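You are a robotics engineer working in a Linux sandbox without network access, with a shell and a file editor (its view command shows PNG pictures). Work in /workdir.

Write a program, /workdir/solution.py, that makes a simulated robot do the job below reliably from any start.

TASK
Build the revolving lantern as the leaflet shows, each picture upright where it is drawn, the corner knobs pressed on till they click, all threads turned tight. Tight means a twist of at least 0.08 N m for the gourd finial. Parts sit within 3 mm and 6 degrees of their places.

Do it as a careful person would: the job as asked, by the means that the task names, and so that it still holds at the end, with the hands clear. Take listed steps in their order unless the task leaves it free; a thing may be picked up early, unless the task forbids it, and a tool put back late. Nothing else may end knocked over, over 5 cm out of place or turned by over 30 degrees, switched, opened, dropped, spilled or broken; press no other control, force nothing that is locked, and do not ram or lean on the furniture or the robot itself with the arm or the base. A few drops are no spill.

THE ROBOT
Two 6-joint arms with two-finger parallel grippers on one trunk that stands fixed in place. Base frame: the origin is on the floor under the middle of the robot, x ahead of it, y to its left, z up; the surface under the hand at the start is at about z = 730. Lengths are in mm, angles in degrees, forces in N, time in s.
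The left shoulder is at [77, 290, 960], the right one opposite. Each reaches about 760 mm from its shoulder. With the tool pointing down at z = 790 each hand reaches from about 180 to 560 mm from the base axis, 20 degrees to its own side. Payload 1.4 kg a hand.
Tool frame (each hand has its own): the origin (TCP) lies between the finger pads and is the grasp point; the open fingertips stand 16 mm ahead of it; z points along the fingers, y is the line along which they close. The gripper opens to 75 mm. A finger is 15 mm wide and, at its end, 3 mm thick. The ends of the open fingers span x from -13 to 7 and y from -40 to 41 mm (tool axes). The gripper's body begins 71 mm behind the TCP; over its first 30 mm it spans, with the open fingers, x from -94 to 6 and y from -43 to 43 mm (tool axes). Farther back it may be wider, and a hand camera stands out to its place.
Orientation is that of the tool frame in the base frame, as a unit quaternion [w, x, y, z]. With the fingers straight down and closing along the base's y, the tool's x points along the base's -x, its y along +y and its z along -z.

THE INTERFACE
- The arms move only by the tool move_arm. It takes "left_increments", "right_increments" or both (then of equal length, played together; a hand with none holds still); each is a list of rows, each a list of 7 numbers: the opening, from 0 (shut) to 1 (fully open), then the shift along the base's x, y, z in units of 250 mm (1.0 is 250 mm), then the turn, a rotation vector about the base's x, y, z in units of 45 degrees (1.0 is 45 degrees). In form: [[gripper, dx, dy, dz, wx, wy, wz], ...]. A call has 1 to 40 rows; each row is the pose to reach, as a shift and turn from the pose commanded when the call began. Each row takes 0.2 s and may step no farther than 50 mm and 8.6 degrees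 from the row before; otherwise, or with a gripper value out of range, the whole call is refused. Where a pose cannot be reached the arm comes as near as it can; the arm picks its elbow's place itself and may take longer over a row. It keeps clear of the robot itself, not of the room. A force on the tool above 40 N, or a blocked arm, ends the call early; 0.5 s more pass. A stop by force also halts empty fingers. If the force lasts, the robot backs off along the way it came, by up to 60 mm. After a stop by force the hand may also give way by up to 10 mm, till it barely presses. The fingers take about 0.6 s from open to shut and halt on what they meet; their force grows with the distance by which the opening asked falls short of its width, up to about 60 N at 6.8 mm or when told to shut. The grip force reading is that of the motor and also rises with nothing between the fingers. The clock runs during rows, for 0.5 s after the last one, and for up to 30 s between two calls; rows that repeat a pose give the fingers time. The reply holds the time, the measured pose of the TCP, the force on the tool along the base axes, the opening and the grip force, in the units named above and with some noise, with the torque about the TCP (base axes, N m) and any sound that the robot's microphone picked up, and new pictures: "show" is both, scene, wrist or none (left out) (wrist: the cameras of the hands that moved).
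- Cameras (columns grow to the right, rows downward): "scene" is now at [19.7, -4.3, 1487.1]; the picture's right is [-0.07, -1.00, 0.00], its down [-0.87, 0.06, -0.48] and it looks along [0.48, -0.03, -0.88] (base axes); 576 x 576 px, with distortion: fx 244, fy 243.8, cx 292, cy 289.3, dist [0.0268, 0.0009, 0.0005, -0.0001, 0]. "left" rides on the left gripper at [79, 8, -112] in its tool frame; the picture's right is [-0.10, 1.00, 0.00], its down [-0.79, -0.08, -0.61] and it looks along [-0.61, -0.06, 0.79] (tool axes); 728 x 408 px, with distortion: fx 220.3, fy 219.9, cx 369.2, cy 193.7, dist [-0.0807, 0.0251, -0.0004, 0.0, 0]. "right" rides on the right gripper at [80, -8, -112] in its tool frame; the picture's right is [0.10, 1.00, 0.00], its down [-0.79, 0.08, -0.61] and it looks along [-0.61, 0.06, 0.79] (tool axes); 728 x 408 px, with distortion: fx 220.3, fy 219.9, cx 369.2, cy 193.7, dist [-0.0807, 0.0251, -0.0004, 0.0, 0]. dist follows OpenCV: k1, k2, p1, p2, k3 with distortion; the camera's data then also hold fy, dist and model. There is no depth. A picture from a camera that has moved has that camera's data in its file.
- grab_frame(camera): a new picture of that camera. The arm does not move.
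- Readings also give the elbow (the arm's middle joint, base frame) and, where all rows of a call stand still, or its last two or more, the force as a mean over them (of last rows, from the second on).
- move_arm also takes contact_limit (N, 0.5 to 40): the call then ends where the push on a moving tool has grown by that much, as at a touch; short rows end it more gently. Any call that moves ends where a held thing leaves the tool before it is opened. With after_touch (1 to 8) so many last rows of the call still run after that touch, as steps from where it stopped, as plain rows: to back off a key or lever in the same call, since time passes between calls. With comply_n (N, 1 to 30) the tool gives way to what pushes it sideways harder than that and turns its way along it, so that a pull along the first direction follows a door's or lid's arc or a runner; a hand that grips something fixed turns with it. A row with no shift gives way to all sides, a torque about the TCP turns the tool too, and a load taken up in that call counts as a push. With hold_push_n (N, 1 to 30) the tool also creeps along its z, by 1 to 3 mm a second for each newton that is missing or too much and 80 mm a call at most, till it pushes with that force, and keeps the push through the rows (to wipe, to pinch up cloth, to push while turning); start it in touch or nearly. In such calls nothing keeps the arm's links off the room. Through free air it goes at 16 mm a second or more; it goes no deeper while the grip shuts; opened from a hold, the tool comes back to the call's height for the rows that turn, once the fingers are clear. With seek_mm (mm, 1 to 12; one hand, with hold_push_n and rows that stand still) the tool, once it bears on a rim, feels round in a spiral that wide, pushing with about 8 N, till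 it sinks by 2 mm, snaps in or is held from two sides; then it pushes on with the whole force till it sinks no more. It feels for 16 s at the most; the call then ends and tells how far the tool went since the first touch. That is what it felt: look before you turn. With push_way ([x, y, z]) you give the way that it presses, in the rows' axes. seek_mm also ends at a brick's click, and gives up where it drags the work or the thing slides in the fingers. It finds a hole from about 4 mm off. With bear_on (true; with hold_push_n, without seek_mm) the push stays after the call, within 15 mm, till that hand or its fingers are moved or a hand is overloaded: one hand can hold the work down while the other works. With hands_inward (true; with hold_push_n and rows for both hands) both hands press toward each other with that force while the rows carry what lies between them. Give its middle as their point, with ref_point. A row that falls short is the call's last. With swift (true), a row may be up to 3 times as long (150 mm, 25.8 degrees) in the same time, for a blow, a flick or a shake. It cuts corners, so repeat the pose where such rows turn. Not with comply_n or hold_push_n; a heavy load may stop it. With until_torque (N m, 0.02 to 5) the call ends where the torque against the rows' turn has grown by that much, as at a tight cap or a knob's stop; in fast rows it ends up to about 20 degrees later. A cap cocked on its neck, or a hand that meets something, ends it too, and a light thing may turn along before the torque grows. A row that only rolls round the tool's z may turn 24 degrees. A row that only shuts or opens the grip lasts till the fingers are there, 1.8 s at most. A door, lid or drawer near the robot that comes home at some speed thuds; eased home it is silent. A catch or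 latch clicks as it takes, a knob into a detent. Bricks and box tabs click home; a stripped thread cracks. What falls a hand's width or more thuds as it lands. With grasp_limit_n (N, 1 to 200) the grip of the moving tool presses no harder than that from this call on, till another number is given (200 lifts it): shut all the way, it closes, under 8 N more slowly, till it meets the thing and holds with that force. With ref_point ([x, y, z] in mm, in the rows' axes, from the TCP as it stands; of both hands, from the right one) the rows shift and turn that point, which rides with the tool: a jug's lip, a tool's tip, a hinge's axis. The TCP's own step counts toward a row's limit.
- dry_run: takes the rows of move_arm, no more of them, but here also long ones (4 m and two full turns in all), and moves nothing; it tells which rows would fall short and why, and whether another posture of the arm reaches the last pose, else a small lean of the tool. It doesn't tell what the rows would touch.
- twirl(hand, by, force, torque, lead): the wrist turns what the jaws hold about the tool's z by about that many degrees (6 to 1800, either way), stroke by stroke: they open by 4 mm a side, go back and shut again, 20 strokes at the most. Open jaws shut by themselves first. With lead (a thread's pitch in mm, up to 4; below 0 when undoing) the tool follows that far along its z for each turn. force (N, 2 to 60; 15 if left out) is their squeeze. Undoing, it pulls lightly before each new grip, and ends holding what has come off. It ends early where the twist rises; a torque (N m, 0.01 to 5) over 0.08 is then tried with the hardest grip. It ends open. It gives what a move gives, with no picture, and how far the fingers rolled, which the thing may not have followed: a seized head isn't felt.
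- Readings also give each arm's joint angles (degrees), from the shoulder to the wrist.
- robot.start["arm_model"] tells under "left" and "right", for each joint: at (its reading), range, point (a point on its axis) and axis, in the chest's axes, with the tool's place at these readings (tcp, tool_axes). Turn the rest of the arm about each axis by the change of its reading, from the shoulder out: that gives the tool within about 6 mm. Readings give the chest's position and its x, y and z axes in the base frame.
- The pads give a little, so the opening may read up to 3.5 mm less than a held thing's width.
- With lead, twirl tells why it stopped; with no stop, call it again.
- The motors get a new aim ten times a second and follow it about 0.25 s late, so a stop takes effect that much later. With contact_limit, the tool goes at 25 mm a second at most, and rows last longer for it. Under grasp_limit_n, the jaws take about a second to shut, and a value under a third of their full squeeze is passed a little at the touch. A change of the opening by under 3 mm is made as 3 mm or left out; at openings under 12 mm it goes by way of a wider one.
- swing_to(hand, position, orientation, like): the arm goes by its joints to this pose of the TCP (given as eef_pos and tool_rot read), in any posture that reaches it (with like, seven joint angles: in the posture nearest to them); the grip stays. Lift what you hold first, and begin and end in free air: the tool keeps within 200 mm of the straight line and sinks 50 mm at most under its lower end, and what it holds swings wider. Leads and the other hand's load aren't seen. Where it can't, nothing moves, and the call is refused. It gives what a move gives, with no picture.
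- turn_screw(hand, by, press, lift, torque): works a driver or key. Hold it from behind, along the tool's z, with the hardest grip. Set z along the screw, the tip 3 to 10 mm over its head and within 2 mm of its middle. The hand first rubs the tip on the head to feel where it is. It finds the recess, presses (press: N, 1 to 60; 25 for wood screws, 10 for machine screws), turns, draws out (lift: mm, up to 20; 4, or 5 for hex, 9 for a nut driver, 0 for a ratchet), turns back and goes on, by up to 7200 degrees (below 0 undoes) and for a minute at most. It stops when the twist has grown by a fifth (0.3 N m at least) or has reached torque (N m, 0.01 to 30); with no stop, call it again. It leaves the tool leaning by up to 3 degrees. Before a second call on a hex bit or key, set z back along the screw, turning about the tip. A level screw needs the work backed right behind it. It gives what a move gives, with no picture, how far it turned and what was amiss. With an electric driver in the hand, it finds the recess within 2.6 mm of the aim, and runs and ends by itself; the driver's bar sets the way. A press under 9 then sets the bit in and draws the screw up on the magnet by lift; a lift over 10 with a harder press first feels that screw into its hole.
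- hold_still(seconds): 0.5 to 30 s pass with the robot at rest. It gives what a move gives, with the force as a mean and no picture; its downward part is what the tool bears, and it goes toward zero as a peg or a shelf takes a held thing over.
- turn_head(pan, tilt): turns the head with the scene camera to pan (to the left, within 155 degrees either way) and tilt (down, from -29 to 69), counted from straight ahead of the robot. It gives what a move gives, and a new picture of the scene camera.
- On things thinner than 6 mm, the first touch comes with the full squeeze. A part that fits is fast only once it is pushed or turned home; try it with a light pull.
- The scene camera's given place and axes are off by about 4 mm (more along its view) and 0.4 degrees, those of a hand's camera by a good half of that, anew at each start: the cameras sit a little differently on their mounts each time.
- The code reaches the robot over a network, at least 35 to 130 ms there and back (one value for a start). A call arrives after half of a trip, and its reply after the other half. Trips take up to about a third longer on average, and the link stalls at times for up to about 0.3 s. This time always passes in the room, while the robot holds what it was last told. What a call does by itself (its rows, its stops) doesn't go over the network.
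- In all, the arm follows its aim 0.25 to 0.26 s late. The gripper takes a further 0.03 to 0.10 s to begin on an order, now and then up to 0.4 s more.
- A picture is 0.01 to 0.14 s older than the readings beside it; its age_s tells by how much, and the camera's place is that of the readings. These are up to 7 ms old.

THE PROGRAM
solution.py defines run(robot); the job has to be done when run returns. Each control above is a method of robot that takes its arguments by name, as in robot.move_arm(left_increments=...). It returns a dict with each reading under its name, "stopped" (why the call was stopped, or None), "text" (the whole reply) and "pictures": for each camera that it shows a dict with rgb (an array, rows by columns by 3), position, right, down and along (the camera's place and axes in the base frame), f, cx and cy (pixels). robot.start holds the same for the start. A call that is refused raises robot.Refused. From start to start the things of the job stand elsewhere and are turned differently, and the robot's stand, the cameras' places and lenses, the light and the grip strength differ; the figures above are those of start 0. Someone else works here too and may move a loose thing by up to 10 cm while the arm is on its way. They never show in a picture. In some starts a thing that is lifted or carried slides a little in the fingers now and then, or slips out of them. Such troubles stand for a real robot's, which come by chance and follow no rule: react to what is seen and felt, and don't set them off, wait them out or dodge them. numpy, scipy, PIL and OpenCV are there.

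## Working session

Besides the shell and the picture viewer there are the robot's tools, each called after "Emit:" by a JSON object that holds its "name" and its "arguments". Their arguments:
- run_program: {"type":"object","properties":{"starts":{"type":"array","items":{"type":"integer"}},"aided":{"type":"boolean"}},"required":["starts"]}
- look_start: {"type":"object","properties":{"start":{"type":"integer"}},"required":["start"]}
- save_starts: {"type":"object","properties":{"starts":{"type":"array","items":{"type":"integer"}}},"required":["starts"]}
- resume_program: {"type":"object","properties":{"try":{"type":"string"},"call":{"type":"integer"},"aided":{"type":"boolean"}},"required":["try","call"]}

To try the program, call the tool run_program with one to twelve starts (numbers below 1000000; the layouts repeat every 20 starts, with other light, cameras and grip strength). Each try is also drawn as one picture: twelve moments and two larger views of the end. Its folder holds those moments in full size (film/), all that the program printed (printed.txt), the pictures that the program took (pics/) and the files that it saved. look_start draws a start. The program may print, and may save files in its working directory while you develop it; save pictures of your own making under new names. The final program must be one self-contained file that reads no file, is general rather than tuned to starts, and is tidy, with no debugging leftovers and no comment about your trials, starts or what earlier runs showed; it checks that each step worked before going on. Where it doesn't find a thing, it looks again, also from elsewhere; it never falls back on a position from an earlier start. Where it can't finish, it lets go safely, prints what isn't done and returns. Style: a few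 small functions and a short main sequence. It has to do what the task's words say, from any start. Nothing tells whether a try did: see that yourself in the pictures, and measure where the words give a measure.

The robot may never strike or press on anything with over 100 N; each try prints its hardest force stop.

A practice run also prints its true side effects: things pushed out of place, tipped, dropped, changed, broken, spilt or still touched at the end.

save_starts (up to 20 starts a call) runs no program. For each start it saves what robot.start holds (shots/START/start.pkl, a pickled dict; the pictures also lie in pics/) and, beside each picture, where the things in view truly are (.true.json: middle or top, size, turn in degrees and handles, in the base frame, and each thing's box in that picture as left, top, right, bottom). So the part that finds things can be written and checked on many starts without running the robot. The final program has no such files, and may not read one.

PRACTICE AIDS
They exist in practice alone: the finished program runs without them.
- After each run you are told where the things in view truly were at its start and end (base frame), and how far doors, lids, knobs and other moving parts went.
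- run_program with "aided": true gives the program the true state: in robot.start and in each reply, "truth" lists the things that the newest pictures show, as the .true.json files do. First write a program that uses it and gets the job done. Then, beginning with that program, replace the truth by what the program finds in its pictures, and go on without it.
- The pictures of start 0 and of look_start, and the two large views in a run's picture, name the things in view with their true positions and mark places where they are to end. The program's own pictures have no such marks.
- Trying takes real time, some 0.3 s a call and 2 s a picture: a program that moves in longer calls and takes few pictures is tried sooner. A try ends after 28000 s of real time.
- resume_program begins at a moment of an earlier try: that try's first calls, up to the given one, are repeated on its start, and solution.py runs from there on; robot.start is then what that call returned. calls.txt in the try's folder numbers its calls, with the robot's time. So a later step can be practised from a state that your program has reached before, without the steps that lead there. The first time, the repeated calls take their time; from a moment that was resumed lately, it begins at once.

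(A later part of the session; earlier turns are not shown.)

```bash
cd /workdir/dev/src; cat c_parts.py d_arm.py
```

```text
# ---------------------------------------------------------------- the parts, each in its own frame with z up

TABLE, TRAY, DECK = 730., 736., 754.
CORNERS = ((60, 60), (-60, 60), (-60, -60), (60, -60))
WELLS = ((0, 33), (0, -33))

BASE = Shape([(block(75, 75, -14, 0), None), (block(75, 75, -.1, 0), lacquer), (block(2, 36, -1, 2.5, 74.5), None)], [
    (loop[::-1], lacquer) for loop in [oblong(4.5, 35, 0, 70), ring(4.05, 0)]
    + [oblong(5.1, 5.1, 0, *corner) for corner in CORNERS] + [ring(19.6, 0, *well) for well in WELLS]])
CANDLE = Shape([(turned((17.5, 0), (19, 1.5), (19, 25)), None)], [(ring(18.7, 25), bright)])
SPINDLE = Shape([(turned((6, 12), (6, 99)), yellow), (turned((2.5, 0), (4, 3), (4, 12)), yellow),
                 (turned((2.7, 99), (2.7, 117), (1, 122)), None)])
SPINDLE_HOLDER = Shape([(turned((15, 0), (15, 10)), None)])
DRUM = Shape([(turned((7, 53), (7, 64)), yellow), (turned((40.5, 0), (40.5, 52)), None)],
             [(ring(38.8, 52)[::-1], bright), (ring(3, 64)[::-1], bright)])
DRUM_AFAR = Shape([(turned((7, 53), (7, 64)), yellow), (turned((40.5, 0), (40.5, 52)), dark)], [(ring(37, 52), dark)])
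WHEEL = Shape([(turned((40, 0), (40, 7)), yellow), (turned((7, 0), (7, 17)), None)], [(ring(7, 17), red), (ring(3, 17)[::-1], lacquer)])
GROOVE = ((9.05, -1.8, 13), (9.05, -1.8, 131), (9.05, 1.8, 131), (9.05, 1.8, 13))
POST = Shape([(block(9, 9, 12, 138), yellow), (Piece([*oblong(3.5, 3.5, 0), *block(5, 5, 2, 12).corners]), yellow),
              (turned((4, 138), (4, 152), (1.5, 160)), yellow)],
             [(carry(at(yaw=yaw), GROOVE), bright) for yaw in (0, 90, 180, 270)])
POST_HOLDER = Shape([(block(12, 12, 0, 10), yellow)])
FIELD = ((-46.5, -1.55, 6), (46.5, -1.55, 6), (46.5, -1.55, 118), (-46.5, -1.55, 118))
PANELS = {tint: Shape([(Piece([*oblong(52, 1.5, 0), *block(54.5, 1.5, 4, 124).corners]), yellow)],
                      [(oblong(50, 1.5, 124.1), bright)] + [(carry(at(yaw=yaw), FIELD), tint) for yaw in (0, 180)])
          for tint in (red, gold, blue, green)}
STILE = Shape([(block(4, 1.5, 4, 124, x=-50.5), wood)])
RACK = Shape([(block(43, 6, 0, 10), None)])
ROOF = Shape([(block(75, 75, 0, 8), None), (block(75, 75, 7.9, 8), lacquer), (turned((8.5, 8), (8.5, 20)), None),
              (turned((3, 20), (3, 30)), None)],
             [(loop[::-1], lacquer) for x, y in CORNERS for loop in (ring(4.6, 8, x, y), oblong(20, 20, 8, x * .483, y * .483))])
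KNOB = Shape([(turned((9, 0), (9, 11), (7.6, 16), (4.3, 21.5)), gold)])
FINIAL = Shape([(turned((11.5, 0), (12.5, 12), (6.5, 19)), gold), (turned((6, 19), (8.2, 24.4), (6.5, 28), (1, 34)), gold)])

FINGER = [(x, y, z) for z, low, high, thick in ((16, -3, 7, 3), (-14, -19, 7, 13), (-48, -45, 7, 24.5), (-71, -48, 7, 24.5))
          for x in (low, high) for y in (0, thick)]
FINGERS = [Shape([(Piece(np.array(FINGER) * (1, side, 1)), None)]) for side in (1, -1)]
PALM = Shape([(Piece([(x, y, z) for x in (-94, 7) for y in (-46, 46) for z in (-67, -240)]), None)])
HOUSING = Shape([(Piece([(x, y, z) for x, z in ((97, -96), (113, -117), (80, -150), (0, -200), (0, -110))
                         for y in (-32, 32)]), None)])
BALL = 60 * unit(np.array([way for way in itertools.product(range(-2, 3), repeat=3) if max(map(abs, way)) == 2], float))
STAND = Shape([(block(125, 440, 800, 866, x=38), None)] + [(Piece([*ring(58, 860, 60, y, 12), *ring(58, 1200, 60, y, 12)]), None) for y in (300, -300)])


def hand(width):
    """The gripper's shapes with their frames in the tool's frame."""
    return [(FINGERS[0], at(y=width / 2)), (FINGERS[1], at(y=-width / 2)), (PALM, at())]


# ---------------------------------------------------------------- the arms

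JOINTS = [0, 1, 3, 4, 5, 6]
DOWN = pose(turn=(0, 180, 0))
OPENING = 75.
PINCH = (2, 0, 9)
BACKLASH = np.array([.18, .08, .05, .03, .1, .06])
FRICTION = np.array([.37, 1.35, .7, .5, .72, .6])
STIFFNESS = np.array([80, 80, 80, 10, 10, 10])
HOME = np.array([0, 24.4, 81, 74.5, 89.4, 0])

# What an arm learns from pictures: its joints' offsets, its camera's shift and turn on the mount, the passing play of the
# joints, the shift of the whole arm, the lantern's place and yaw, and the shift and turn of a part in the fingers.
OFFSET, MOUNT, PLAY, SHIFT, SITE, SLIP = (slice(*ends) for ends in itertools.pairwise((0, 6, 12, 18, 21, 24, 30)))
SIGMAS = np.array([.4, .4, .5, 2.4, 1.4, 2.6, 2, 2, 2, .2, .2, .2, .1, .15, .15, .22, .14, .12, 1.8, 1.8, 2, *np.ones(9)])


class Trouble(Exception):
    """A step that did not work."""


class Lost(Trouble):
    """The lantern is not where it was."""


class Arm:
    """One arm. Its joints' true angles differ from the readings by offsets that are learnt from pictures."""

    def __init__(self, robot, side):
        self.robot, self.side = robot, side
        model, chest = robot.start['arm_model'][side], np.array(robot.start['chest position'])
        self.zero, self.limits = np.array(model['at'])[JOINTS], np.array(model['range'], float)[JOINTS]
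        self.limits += (3, -3)
        self.limits[2, 0] = 22
        self.pivots, self.axes = np.array(model['point'])[JOINTS] + chest, unit(np.array(model['axis'])[JOINTS])
        self.rest = pose(model['tcp'] + chest)
        self.rest[:3, :3] = Rotation.from_matrix(np.transpose(model['tool_axes'])).as_matrix()
        self.camera, self.cast = Picture(robot.start['pictures'][side]), colour_cast(robot.start['pictures'][side])
        self.mount = inv(self.rest) @ self.camera.eye
        self.read, self.sent, self.slack = self.zero.copy(), self.zero.copy(), np.zeros(6)
        self.lead, self.ways = np.array([-FRICTION, FRICTION]), np.ones(6)
        self.opening = self.width = min(robot.start[side + '_gripper_width'], OPENING)
        self.reply, self.load, self.clicked, self.stale, self.mate = robot.start, [], False, False, None
        self.home_slopes, self.sighted = self.chain(HOME)[1][:3], self.zero
        self.errors, self.spread = np.zeros(len(SIGMAS)), np.diag(SIGMAS ** 2)
        self.errors[SHIFT] = 1, 0, -4

    def links(self, angles):
        """The tool's pose at these angles, a point on each joint's axis, and the axes."""
        frame, pivots, axes = np.eye(4), np.zeros((6, 3)), np.zeros((6, 3))
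        for j, change in enumerate(angles - self.zero):
            pivots[j], axes[j] = carry(frame, self.pivots[j]), frame[:3, :3] @ self.axes[j]
            swing = pose(turn=self.axes[j] * change)
            swing[:3, 3] = self.pivots[j] - swing[:3, :3] @ self.pivots[j]
            frame = frame @ swing
        return frame @ self.rest, pivots, axes

    def chain(self, angles):
        """The tool's pose at these angles, and how it moves for each degree of each joint."""
        frame, pivots, axes = self.links(angles)
        return frame, np.c_[np.radians(np.cross(axes, frame[:3, 3] - pivots)), axes].T

    def truly(self, angles, errors=None):
        """Like chain, but where the tool truly is at these readings, which are about right at the home pose."""
        errors = self.errors if errors is None else errors
        frame, slopes = self.chain(angles + errors[OFFSET] + errors[PLAY] - self.slack)
        frame[:3, 3] += errors[SHIFT] - self.home_slopes @ errors[OFFSET]
        return frame, slopes

    def tool(self, errors=None):
        return self.truly(self.read, errors)[0]

    def lens(self, errors=None):
        """The camera's pose in the tool's frame."""
        shift, turn = (self.errors if errors is None else errors)[MOUNT].reshape(2, 3)
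        return pose(shift) @ self.mount @ pose(turn=turn)

    def eye(self, errors=None):
        return self.tool(errors) @ self.lens(errors)

    def heading(self, point):
        """The direction from the shoulder to a point."""
        return np.degrees(np.arctan2(*(point[:2] - self.pivots[0, :2])[::-1]))

    def solve(self, goal, angles=None):
        """The readings at which the tool truly is at goal, leaning where it must, and its miss in mm and degrees."""
        if angles is None:
            heading = self.heading(goal[:3, 3])
            roll = wrap(heading - yaw_of(goal @ pose(turn=(0, 180, 0))))
            angles = np.array([heading * self.axes[0, 2], 30, 80, 50, 90, np.clip(roll, -110, 110) * self.axes[0, 2]])
        weights, (low, high) = np.array([1, 1, 1, .7, .7, .7]), self.limits.T
        for _ in range(20):
            frame, slopes = self.truly(angles)
            miss = np.r_[goal[:3, 3] - frame[:3, 3], turn_of(goal @ inv(frame))]
            slopes, free = slopes * weights[:, None], np.ones(6, bool)
            for _ in range(3):
                step = np.linalg.solve(slopes.T @ slopes * np.outer(free, free) + .01 * np.eye(6),
                                       slopes.T @ (miss * weights) * free)
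                stuck = (angles <= low) & (step < 0) | (angles >= high) & (step > 0)
                if not stuck.any():
                    break
                free &= ~stuck
            if np.abs(step).max() < .004:
                break
            angles = np.clip(angles + step * min(1, 25 / np.abs(step).max()), low, high)
        return angles, norm(miss)

    def series(self, goals, angles=None):
        """The readings for poses that are taken in turn."""
        return [angles := self.solve(goal, angles)[0] for goal in goals]

    def note(self, reply):
        """Takes in a reply; the TCP's reading refines the rounded joint angles."""
        angles = np.array(reply[self.side + '_joint angles'])[JOINTS]
        frame, slopes = self.chain(angles)
        slopes = slopes[:3]
        miss = reply[self.side + '_eef_pos'] - frame[:3, 3]
        angles = angles + slopes.T @ np.linalg.solve(slopes @ slopes.T + 6 * np.eye(3), miss)
        self.slack = np.clip(self.slack + angles - self.read, -BACKLASH, BACKLASH)
        self.read, self.reply, self.width = angles, reply, reply[self.side + '_gripper_width']
        self.clicked |= 'snap' in reply['text']

    def send(self, path, still=3, **options):
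        """Plays a list of commanded joint angles, a row each."""
        if self.stale:
            self.rebase()
        path = [np.clip(angles, *(self.limits + (-2.5, 2.5)).T) for angles in path]
        rows, last = [], self.sent
        for angles in path:
            before, after = self.chain(last)[0], self.chain(angles)[0]
            count = int(max(norm(after[:3, 3] - before[:3, 3]) / 42, norm(turn_of(after @ inv(before))) / 7.5)) + 1
            rows += list(np.linspace(last, angles, count + 1)[1:])
            last = angles
        rows += [last] * still
        while rows:
            start, steps = self.chain(self.sent)[0], []
            while rows and len(steps) < 40 and (not steps or norm(steps[-1][4:]) < 3.3):
                self.sent = rows.pop(0)
                frame = self.chain(self.sent)[0]
                steps.append([float(self.opening / OPENING), *((frame[:3, 3] - start[:3, 3]) / 250).tolist(),
                              *(turn_of(frame @ inv(start)) / 45).tolist()])
            self.note(self.robot.move_arm(**{self.side + '_increments': steps}, **options))
            hitch = self.reply['stopped'] or 'out of reach' in self.reply['text'] and 'out of reach'
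            if hitch:
                for arm in (self, self.mate):
                    arm.note(self.reply)
                    arm.sent, arm.stale = arm.read, True
                raise Trouble(f'{self.side} arm stopped: {hitch}')

    def reaches(self, stops):
        """Asks the robot whether the arm keeps clear of its trunk through these joint readings."""
        start, rows, turn = self.chain(self.sent)[0], [], np.zeros(3)
        for angles in (*np.linspace(self.read, stops[0], 7)[1:], *stops[1:]):
            frame = self.chain(angles + (0, 2, 1, -.5, 0, 0))[0]
            short = turn_of(frame @ inv(start))
            turn = min(short, short - 360 * unit(short), key=lambda way: norm(way - turn))
            rows.append([.5, *((frame[:3, 3] - start[:3, 3]) / 250).tolist(), *(turn / 45).tolist()])
        text = self.robot.dry_run(**{self.side + '_increments': rows})['text']
        return 'short' not in text or 'other arm' in text

    def follow(self, path, free=True, still=3, **options):
        """Leads the joints' readings along path, each pushed just far enough ahead to beat its friction."""
        path = np.array([self.read, *path])
        moves = np.diff(path, axis=0)
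        ways = np.zeros_like(moves)
        for i in range(len(moves)):
            ahead = path[min(i + 3, len(moves))] - path[i]
            ways[i] = np.where(np.abs(ahead) > .03, np.sign(ahead), ways[i - 1])
        leads = self.lead.mean(0) + ways * (self.lead[1] - self.lead[0]) / 2
        slack = functools.reduce(lambda slack, move: np.clip(slack + move, -BACKLASH, BACKLASH), moves, self.slack)
        self.send(path[1:] + leads, still, **options)
        self.slack = slack
        if free:
            moved = (self.read - path[max(0, len(path) - 6)]) * ways[-1] > .12
            short = (path[-1] - self.read) * ways[-1] > .06
            change = np.clip(path[-1] - self.read, -1, 1) * np.where(moved, .4, short * .8)
            self.lead[0] += change * np.where(ways[-1] < 0, 1, .15)
            self.lead[1] += change * np.where(ways[-1] > 0, 1, .15)

    def line(self, goal, step):
        """Joint readings along the straight line from where the tool is to goal."""
        start, angles, path = self.tool(), self.read, []
        shift, turn = goal[:3, 3] - start[:3, 3], turn_of(goal @ inv(start))
        count = int(max(norm(shift), norm(turn) * 5) / step) + 1
        for share in np.arange(1, count + 1) / count:
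            frame = pose(turn=turn * share) @ start
            frame[:3, 3] = start[:3, 3] + shift * share
            angles, miss = self.solve(frame, angles)
            path.append(angles)
        if miss > 15:
            raise Trouble(f'{self.side} arm cannot reach {goal[:3, 3].round()}')
        return path

    def move(self, goal, step=15., **options):
        """Goes straight to goal, slowing down at the end."""
        path = self.line(goal, step)
        last = path[-2] if len(path) > 1 else self.read
        self.follow(path[:-1] + [last + (path[-1] - last) * share for share in (.5, .8, 1)], **options)

    def balls(self, angles):
        """The middles of four balls that hold the elbow, the forearm and the wrist."""
        pivots = self.links(angles)[1]
        return np.array([pivots[2], pivots[2:4].mean(0), pivots[3], pivots[4]])

    def gap(self, angles, cloud, width, load=()):
        """How far the arm and its load keep from the points of cloud, the robot's stand and the trays."""
        tool, bodies = self.truly(angles)[0], [*hand(width), (HOUSING, at()), *load]
        own = np.vstack([carry(tool @ frame, piece.corners) for shape, frame in bodies[2:] for piece in shape.pieces])
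        skin = np.vstack([own, carry(tool, HOUSING.cloud[::5]), carry(tool, PALM.cloud[::15])])
        gaps = [own[:, 2].min() - TRAY] + [piece.gap(skin).min() for piece in STAND.pieces]
        gaps += [norm(cloud - ball).min() - norm(BALL[0]) for ball in self.balls(angles)]
        cloud = cloud[norm(cloud - tool[:3, 3]) < 260]
        if len(cloud):
            gaps += [piece.gap(carry(inv(tool @ frame), cloud)).min() for shape, frame in bodies for piece in shape.pieces]
        return min(gaps)

    def route(self, stops):
        """Joint readings for each row of a way through stops, eased at each."""
        path = []
        for start, end in zip(stops, stops[1:]):
            before, after = self.chain(start)[0], self.chain(end)[0]
            rows = max(np.abs((end - start) / (5, 5, 6, 7, 7, 7.5)).max(), norm(turn_of(after @ inv(before))) / 7,
                       norm(after[:3, 3] - before[:3, 3]) / 38)
            if rows > .02:
                speeds = np.minimum(np.arange(1., rows + 3.5), 3)
                speeds = np.minimum(speeds, speeds[::-1])
                path += [start + (end - start) * share for share in np.cumsum(speeds) / speeds.sum()]
        return path or [stops[-1]]

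    def raised(self, angles, height):
        frame = self.truly(angles)[0]
        return angles if frame[2, 3] > height else self.solve(at(z=height - frame[2, 3]) @ frame, angles)[0]

    def swing(self, end, cloud):
        """Goes by the joints, as high as it takes to clear the points of cloud."""
        def gaps(path):
            return [self.gap(angles, cloud, max(self.width, self.opening), self.load) for angles in path]

        wanted, best = min(22, min(gaps([self.read, end])) - 1), None
        low = min(self.chain(angles)[0][2, 3] for angles in (self.read, end))
        for height in np.r_[0, np.arange(low + 40, 1130, 35)]:
            path = self.route([self.read, self.raised(self.read, height), self.raised(end, height), end])
            fine = np.vstack([np.linspace(a, b, 3)[1:] for a, b in zip([self.read, *path], path)])
            least = min(gaps(fine))
            if best is None or least > best[0]:
                best = least, path
            if least >= wanted:
                break
        log('swing', self.side, round(wanted), round(best[0]), round(height), len(best[1]))
        if best[0] < min(wanted, 5):
            raise Trouble(f'{self.side} arm finds no free way')
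        self.follow(best[1])

    def stoop(self, goal, point, axis=(0, 0, 1), rise=28., free=True):
        """Brings a point of the tool straight along axis until the tool is at goal.

        On the way the tool turns a little about that point, so that every joint is under way and none sticks.
        """
        end = self.solve(goal, self.read)[0]
        slopes = self.truly(end)[1]
        turns = np.array(list(itertools.product(np.arange(-2, 2.1, .5), repeat=3)))
        twists = np.c_[np.radians(np.cross(goal[:3, :3] @ point, turns)) - rise * np.array(axis), turns]
        moves = np.linalg.solve(slopes.T @ slopes + .002 * np.eye(6), slopes.T @ twists.T).T
        merits = np.abs(moves).min(1).clip(max=1.1) - .06 * norm(turns) + .3 * (moves * self.ways > 0).all(1)
        move = moves[merits.argmax()]
        self.ways = np.sign(move)
        path = end + self.ways * BACKLASH - self.slack - np.linspace(1, 0, int(rise / 4) + 1)[:, None] * move
        back = np.array(self.route([self.read, path[0]])) + np.where(path[0] > self.read, self.lead[1], self.lead[0])
        self.send([*back, *(path + np.where(move > 0, self.lead[1], self.lead[0]))])
        self.slack = self.ways * BACKLASH
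        log('   stoop', move, path[-1] - self.read, self.lead[(move > 0).astype(int), range(6)], end)
        if free:
            short = (path[-1] - self.read).clip(-1.5, 1.5)
            self.lead[(move > 0).astype(int), range(6)] += .9 * short - .55 * short.clip(-.35, .35)

    def settle(self, goal, within=2.2):
        """Stoops along the fingers until their pinch is where goal has it."""
        for _ in range(4):
            self.stoop(goal, PINCH, -goal[:3, 2])
            log('settle', carry(self.tool(), PINCH) - carry(goal, PINCH))
            if norm(carry(goal, PINCH) - carry(self.tool(), PINCH)) < within:
                break

    def loaded(self, angles, force, point=(0, 0, 0)):
        """The angles to ask for, so that the joints' springs bear down on a point of the tool with a force."""
        frame, slopes = self.truly(angles)
        levers = slopes[2] + np.radians(np.cross(slopes[3:].T, frame[:3, :3] @ point))[:, 2]
        return angles - force * np.degrees(np.degrees(levers) / 1000 / STIFFNESS)

    def press(self, point, forces, **options):
        self.send([self.loaded(self.read, force, point) for force in forces], **options)

    def rebase(self):
        """Makes the commanded pose a known one again, after the robot has changed it by itself."""
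        frame = self.chain(self.read)[0]
        with contextlib.suppress(self.robot.Refused):
            reply = self.robot.swing_to(hand=self.side, position=frame[:3, 3].tolist(), like=np.insert(self.read, 2, 0).tolist(),
                                        orientation=np.roll(Rotation.from_matrix(frame[:3, :3]).as_quat(), 1).tolist())
            self.sent, self.stale = self.read, False
            self.note(reply)

    def grip(self, width, **options):
        """Moves the fingers, with the arm's joints eased so that they stay where they are."""
        self.opening = width
        self.send([self.read + self.lead.mean(0)], still=6, **options)
        return self.width

    def site(self, errors=None):
        """The lantern's frame, on the deck of its base."""
        x, y, yaw = (self.errors if errors is None else errors)[SITE]
        return at(x, y, DECK, yaw)

    def bodies(self):
        """The shapes of the hand and its load, with their frames in the tool's."""
        return [*hand(self.width), (HOUSING, at()), *self.load]

    def cloud(self, angles):
        tool = self.truly(angles)[0]
        return np.vstack([carry(tool @ frame, shape.cloud[::3]) for shape, frame in self.bodies()]
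                         + [ball + BALL for ball in self.balls(angles)])

    def forget(self, unknowns, values, sigmas):
        self.errors[unknowns], self.spread[unknowns], self.spread[:, unknowns] = values, 0, 0
        self.spread[unknowns, unknowns] = np.diag(np.square(sigmas))

    def expect(self, site, shift, turn):
        self.forget(SITE, (*site[:2, 3], yaw_of(site)), (shift, shift, turn))

    def photo(self):
        """A new picture. What was known of the joints' play fades as far as they have moved since the last."""
        keep = np.ones(len(SIGMAS))
        keep[PLAY], self.sighted = .8 * np.exp(-np.abs(self.read - self.sighted).max() / 15), self.read
        self.errors, self.spread = keep * self.errors, np.outer(keep, keep) * self.spread + np.diag((1 - keep ** 2) * SIGMAS ** 2)
        return Picture(self.robot.grab_frame(camera=self.side)['pictures'][self.side], self.cast)

    def learn(self, picture, shape, place, covers, unknowns, *doubts):
        """Learns from a shape whose frame in the camera's is place(errors). Tells whether it was seen.

        Some unknowns may have changed by the first of the doubts; a further one is taken if it fits clearly better.
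        The covers, which may hide it, are given in the camera's frame.
        """
        best = None, None, .32
        for doubt in doubts:
            spread = self.spread.copy()
            spread[unknowns, unknowns] += np.diag(np.square(doubt))
            found = find(picture, shape, lambda x: place(self.errors + x), spread, covers)
            merit = found[2] - (unknowns == SLIP) * max(found[0] @ np.linalg.solve(spread, found[0]) - 10, 0) / 25
            log('learn', self.side, 'slip' if unknowns == SLIP else 'site', round(found[2], 2), (self.errors + found[0])[unknowns], round(merit, 2), (self.errors + found[0])[:9])
            best = (*found[:2], merit) if merit > best[2] + .1 else best
            if best[2] > .8:
                break
        if best[0] is not None:
            self.errors, self.spread = self.errors + best[0], best[1]
        return best[0] is not None

    def sight(self, picture, shape, covers=(), drift=0.):
        """Learns from a picture of the lantern, which may have drifted by some mm. Tells whether it was seen."""
        covers = seen_from(inv(self.lens()), [*covers, *hand(self.width)])
        return self.learn(picture, shape, lambda errors: inv(self.eye(errors)) @ self.site(errors), covers, SITE,
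                          (drift, drift, drift / 2))
```

```bash
cd /workdir/dev/src; cat e_hand.py f_bench.py
```

```text
# ---------------------------------------------------------------- kinds of parts, and how to grip them

@dataclasses.dataclass(eq=False)
class Kind:
    """How a kind of part is handled; heights are in its own frame."""
    name: str
    shape: Shape
    tint: object                # what shows at its middle
    period: float               # it is gripped and set alike after this turn about z
    pinch: float                # height of the grip
    width: float                # what the jaws then hold
    opening: float
    squeeze: float
    pitches: tuple              # how far the fingers may lean from the vertical, the best first
    depth: float                # how far it goes down into its seat
    lean: float = .3            # how crooked it may stand
    holder: Shape = Shape([])
    shifts: tuple = ((0, 0),)   # places of the grip, ahead and up, the best first
    aside: float = 0.           # how far from its side it is looked at
    front: Shape = None         # what the camera sees of it in the hand, if not all
    skirt: float = 0.           # how far it reaches down past the part of it that enters
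    proud: float = 0.           # how far it stays above its seat until it is pressed or turned home
    traced: bool = False        # whether its edges help to find the lantern afterwards


KINDS = {kind.name: kind for kind in (
    Kind('roof', ROOF, red, 90, 17, 16.5, 36, 50, (0, 15, 30, 40), 22, traced=True),
    *(Kind(name, PANELS[tint], tint, 180, 113, 3, 28, 30, (37, 44, 30, 50, 23), 126, 3., RACK, ((0, 0), (12, 0), (-20, 0)),
           aside=60, front=STILE, traced=True)
      for name, tint in (('moon panel', blue), ('star panel', red), ('lotus panel', green), ('carp panel', gold))),
    Kind('post', POST, yellow, 90, 108, 18, 40, 40, (20, 30, 10, 0, 40), 12, 1., POST_HOLDER, ((0, 0), (0, 15)), traced=True),
    Kind('wheel', WHEEL, gold, 15, 16, 14, 32, 20, (0, 15, 30), 12, shifts=((-1, 0),)),
    Kind('drum', DRUM, pale, 15, 61, 14, 32, 20, (0, 15, 30, 45), 23, shifts=((-1.5, 0),), skirt=53),
    Kind('spindle', SPINDLE, yellow, 15, 78, 12, 36, 30, (20, 10, 30, 0, 40, -10), 12, 1., SPINDLE_HOLDER),
    Kind('candle', CANDLE, pale, 15, 23, 38, 58, 22, (0, 15, -15, 30, -25), 12),
    Kind('finial', FINIAL, gold, 15, 9, 24.5, 44, 20, (0, 10, -10), 8, shifts=((-2, 0),), proud=6),
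    Kind('knob', KNOB, gold, 15, 12, 18, 38, 40, (0, 10, 20, 30, 40, -10), 14, proud=2.5))}


@dataclasses.dataclass(eq=False)
class Part:
    kind: Kind
    frame: np.ndarray           # where it stands, or stood before it was taken
    arm: Arm = None             # the arm that is to take it
    taken: np.ndarray = None    # its frame in the tool's as it was gripped
    held: np.ndarray = None     # the same now, while it is in the hand


@dataclasses.dataclass(order=True)
class Plan:
    """A way to move a part: its frame and its seat as turned for the grip, which is given in its frame."""
    effort: float
    frame: np.ndarray = dataclasses.field(compare=False)
    grip: np.ndarray = dataclasses.field(compare=False)
    seat: np.ndarray = dataclasses.field(compare=False)
    look: np.ndarray = dataclasses.field(compare=False)


def aim(point, yaw, pitch=0., back=0., lean=0.):
    """The tool's pose with the fingertips' pinch on a point or back from it, pitched towards yaw."""
    return at(*point, yaw) @ pose(turn=(lean, -pitch, 0)) @ DOWN @ at(z=-back) @ at(*-np.array(PINCH))


def effort(arm, goals, cloud, width, strict):
    """How awkward it is for the arm to take these poses in turn."""
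    total, angles = 0, None
    for goal in goals:
        angles, miss = arm.solve(goal, angles)
        room = np.minimum(angles - arm.limits[:, 0], arm.limits[:, 1] - angles)
        total += strict * miss + (np.maximum(10 - room, 0) ** 2).sum() / 10 + abs(angles[5]) / 60
        total += max(angles[2] - 134, 0) ** 2 / 4 + max(55 - angles[2], 0) ** 2 / 30
        if miss > 15:
            return total + 1000
        total += max(12 - arm.gap(angles, cloud, width), 0) ** 2
    return total


def plans(arm, part, seat, cloud):
    """Ways to grip a part and to set it into a seat of the lantern, the easiest first."""
    kind, found, yaws = part.kind, [], np.arange(0, 360, max(part.kind.period, 30))
    for (rank, pitch), (place, (along, up)) in itertools.product(enumerate(kind.pitches), enumerate(kind.shifts)):
        if len(found) > 8 and min(found).effort < 3 * (rank + place):
            continue
        grip = aim((along, 0, kind.pinch + up), 0, pitch)
        sets = [effort(arm, [arm.site() @ seat @ at(z=rise, yaw=yaw) @ grip for rise in (kind.depth + kind.skirt + 30, 0)],
                       cloud, kind.width + 12, 80) for yaw in yaws]
        for yaw in yaws if min(sets) < 1000 else ():
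            frame = part.frame @ at(yaw=yaw)
            take = effort(arm, [frame @ grip, at(z=18) @ frame @ grip], cloud, kind.opening, 15)
            if take < 1000:
                look, side = min((effort(arm, [frame @ grip @ at(0, side, -70)], cloud, kind.opening, 3), side)
                                 for side in {kind.aside, -kind.aside})
                found.append(Plan(take + look / 2 + min(sets) + 3 * (rank + place), frame, grip,
                                  seat @ at(yaw=yaws[np.argmin(sets)]), frame @ grip @ at(0, side, -70)))
    return sorted(found)


def locate(arm, picture, shape, frame, sigmas, covers=(), pivot=0.):
    """Refines a shape's frame from a picture, all in the tool's frame. Returns it and the share of edges found."""
    back = inv(arm.lens())

    def moved(x):
        return frame @ at(z=pivot) @ pose(x[:3], x[3:]) @ at(z=-pivot)

    covers = seen_from(back, [*covers, *hand(arm.width)])
    x, _, share = find(picture, shape, lambda x: back @ moved(x), np.diag(np.square(sigmas)), covers)
    log('locate', round(share, 2), x)
    return moved(x), share


# ---------------------------------------------------------------- the bench: what stands where

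PARK = np.array([-40, 5, 85, 80, 90, -20.])
HANDY = (350, -55)
# Where the idle hand may stand to watch the lantern: ahead of it, to the hand's own side, above the deck, yaw and pitch.
LOOKOUTS = [(x, y, z, yaw, pitch) for x, yaw in ((-40, 5), (30, 5), (90, 45))
            for y, z, pitch in itertools.product((145, 190, 240), (120, 165, 215), (15, 35))]


def grid(z, spacing=5.):
    """Points over the part of the table that the arms reach."""
    x, y = np.meshgrid(np.arange(150, 720, spacing), np.arange(-720, 560, spacing), indexing='ij')
    return np.stack([x, y, np.full(x.shape, z)], -1)


def tray_spots(picture):
    """Places on the trays, which are the bluest wide things on the table, and at their rims."""
    points = grid(TRAY)
    pixels = picture.pixels(carry(inv(picture.eye), points))
    rgb = cv2.blur(picture.colours(pixels), (3, 3)) + 10
    hues, lit = np.diff(np.log(rgb)), (rgb.sum(-1) > .55 * np.median(rgb.sum(-1))) & (look_up(picture.free, pixels) > .5)
    bluest = lit & (hues.sum(-1) > np.percentile(hues.sum(-1)[lit], 85))
    tray = cv2.medianBlur((lit & (norm(hues - np.median(hues[bluest], 0)) < .045)).astype('u1'), 3)
    return points[5 * cv2.distanceTransform(1 - tray, cv2.DIST_L2, 5) < 55]


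def identify(pictures, spots, names):
    """The parts with these names, the large ones first. What one picture suggests has to hold up in the others."""
    parts = []
    for kind in (kind for kind in KINDS.values() if kind.name in names):
        shape, count, guesses, found = DRUM_AFAR if kind.name == 'drum' else kind.shape + kind.holder, names.count(kind.name), [], []
        for picture in pictures:
            for _, frame in hunt(picture, shape, kind.tint, kind.period, spots, count + 2):
                if all(norm((frame - guess)[:2, 3]) > 6 or abs(wrap(yaw_of(inv(guess) @ frame), kind.period)) > 10 for guess in guesses):
                    guesses.append(frame)
        for merit, frame in sorted((confirm(pictures, shape, guess) for guess in guesses), key=lambda entry: -entry[0]):
            if all(norm((frame - other)[:2, 3]) > 25 for _, other in found):
                found.append((merit, frame))
        log('identify', kind.name, np.array([merit for merit, _ in found[:count + 2]]))
        for merit, frame in found[:count]:
            parts.append(Part(kind, frame))
            for picture in pictures:
                picture.claim(shape, frame)
    return parts


class Bench:
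    """The arms, the loose parts, and the lantern as far as it is built."""

    def __init__(self, robot):
        self.robot, self.arms = robot, [Arm(robot, side) for side in ('left', 'right')]
        self.arms[0].mate, self.arms[1].mate = self.arms[::-1]
        self.cast = colour_cast(robot.start['pictures']['scene'])
        self.loose, self.lantern, self.lookout = None, BASE, None

    def things(self, arm, but=None):
        """Points on the lantern and the loose parts; before the survey, wherever parts might be."""
        if self.loose is None:
            points = grid(895., 25.).reshape(-1, 3)
            others = [points[norm(points[:, :2] - arm.site()[:2, 3]) > 190]]
        else:
            others = [carry(part.frame, part.kind.shape.cloud) for part in self.loose if part is not but and part.held is None]
        return np.vstack([carry(arm.site(), self.lantern.cloud), *others])

    def swing(self, arm, angles):
        arm.swing(angles, np.vstack([self.things(arm), arm.mate.cloud(arm.mate.read)]))

    def nearest(self, point):
        return min(self.arms, key=lambda arm: norm(arm.pivots[0, :2] - point[:2]))

    def park(self, but=None):
        for arm in self.arms[::-1] if self.lookout is self.arms[1] else self.arms:
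            if arm is not but and np.abs(arm.read - PARK).max() > 10:
                self.swing(arm, PARK)
        self.lookout = None

    def doubt(self, arm, angles, tools):
        """How unsure it stays where the arm's load is at these poses, if the other arm looks on from these angles."""
        other, (shape, held), total = arm.mate, arm.load[0], 0
        back = inv(other.truly(angles)[0] @ other.lens())
        fingers, lantern = seen_from(inv(other.lens()), hand(12)), back @ other.site()
        for tool, weight in zip(tools, (1, .4)):
            tool = lantern @ inv(arm.site()) @ tool
            covers = fingers + seen_from(tool, arm.bodies()[:-1])
            depth = unit((tool @ held - tool @ arm.lens())[:3, 3])
            total += weight / (worth(other.camera, shape, tool @ held, depth, covers + [(self.lantern, lantern)]) + .5)
        return total + 2 / (worth(other.camera, self.lantern, lantern, lantern[:3, 2], covers) + .5)

    def post_lookout(self, arm, tools, skip):
        """Brings the other hand to where it best sees the arm's load, clear of the arm at these poses."""
        other, options = arm.mate, []
        side, cloud = np.sign(other.pivots[0, 1]), np.vstack([self.things(other), *map(arm.cloud, arm.series(tools))])
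        for x, y, z, yaw, pitch in LOOKOUTS:
            angles, miss = other.solve(aim(other.site()[:3, 3] + (x, side * y, z), -side * yaw, pitch))
            if miss < 25 and other.gap(angles, cloud, 12) > 38:
                there = np.abs(other.read - angles).max() < 5
                options.append((self.doubt(arm, angles, tools[1:]) * (.7 if there else 1), there, angles))
        options.sort(key=lambda option: option[0])
        for doubt, there, angles in options[skip:] + options[:skip]:
            if there or other.reaches([angles]):
                if not there:
                    other.opening = 12
                    self.swing(other, angles)
                log('lookout', round(doubt, 2), len(options), there, other.tool()[:3, 3] - other.site()[:3, 3])
                self.lookout = other
                return
        self.park(arm)

    def relay(self, arm):
        """The arm's tool in the frame of the lookout's tool, by way of the lantern that both have seen."""
        return inv(self.lookout.tool()) @ self.lookout.site() @ inv(arm.site()) @ arm.tool()

    def overview(self):
        self.park()
        return Picture(self.robot.grab_frame(camera='scene')['pictures']['scene'], self.cast)

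    def peer(self, arm, goal, opening=OPENING):
        """A picture by the hand at goal, or None if it cannot get there."""
        angles, miss = arm.solve(goal)
        self.park(arm)
        if miss < 60 and arm.gap(angles, self.things(arm), OPENING, arm.load) > 20 and arm.reaches([angles]):
            arm.opening = arm.opening if arm.load else opening
            self.swing(arm, angles)
            return arm.photo()
        log('no view', goal[:3, 3], round(miss))

    def view(self, arm, turn=0., pitch=25., back=80., lean=0., drift=1.):
        """Looks at the lantern, turned from the arm's own side. Tells whether it was seen."""
        top = arm.site()[:3, 3] + (0, 0, self.lantern.cloud[:, 2].max())
        picture = self.peer(arm, aim(top, arm.heading(top) + turn, pitch, back, lean))
        return picture is not None and arm.sight(picture, self.lantern, arm.load, drift)

    def learn(self, arm, views):
        """Learns the arm's errors from views of the base."""
        if sum(self.view(arm, *view, drift=0.) for view in views) < 2:
            raise Trouble(f'the {arm.side} hand does not see the base')

    def find_base(self):
        """Finds the bare base in the head's picture, which it returns."""
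        picture = self.overview()
        if self.loose is None:
            picture.claim(ROOF, hunt(picture, ROOF, red, 90, grid(TRAY).reshape(-1, 3), 1)[0][1])
        for part in self.loose or ():
            picture.claim(part.kind.shape, part.frame)
        score, frame = hunt(picture, BASE, red, 360, grid(DECK).reshape(-1, 3), 1)[0]
        log('base', round(score, 2), frame[:2, 3], yaw_of(frame))
        for arm in self.arms:
            arm.expect(frame, 6, 3)
        return picture

    def find_lantern(self):
        """Finds the partly built lantern, which may have been shifted, first by the head and then by a free hand."""
        picture, arm = self.overview(), min(self.arms, key=lambda arm: len(arm.load))
        before, shifts = arm.site(), np.array(list(itertools.product(range(-120, 121, 3), repeat=2)))
        frames = poses(np.pad(shifts[norm(shifts).argsort()], ((0, 0), (0, 4)))) @ before
        scores = search(picture, self.lantern, inv(picture.eye) @ frames, reach=1.5)
        log('lantern', scores.max(), scores[0], frames[scores.argmax()][:2, 3])
        for frame, turn in itertools.product((frames[scores.argmax()], before), (0, 30)):
            arm.expect(frame, 6, 3)
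            if self.view(arm, turn, 20):
                arm.mate.expect(arm.site(), 3, 1)
                return
        arm.expect(before, 6, 3)
        raise Lost('the lantern is not to be found')

    def survey(self, names, shift=0):
        """Looks from the head and then from both hands, each over its own tray, where the parts with these names stand."""
        pictures, site = [self.overview()], self.arms[1].site()
        pictures[0].claim(self.lantern.moved(site) + STAND, at())
        spots = tray_spots(pictures[0])
        for arm in self.arms:
            side = np.sign(arm.pivots[0, 1])
            own = spots[side * (spots[:, 1] - site[1, 3]) > 0]
            for x, y, pitch in ((-30, -60, 0), (100, -60, 10), (100, 80, 10), (-30, 80, 0)) if len(own) else ():
                middle = np.percentile(own, (3, 97), axis=0).mean(0)
                picture = self.peer(arm, aim(middle + (x + shift, side * (y - shift), 205), 0, pitch), 12)
                if picture:
                    picture.eye = arm.eye()
                    for shape, frame in (self.lantern, arm.site()), (STAND, at()), *seen_from(arm.tool(), hand(12)):
                        picture.claim(shape, frame)
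                    pictures.append(picture)
        self.loose = identify(pictures, spots, names)
```

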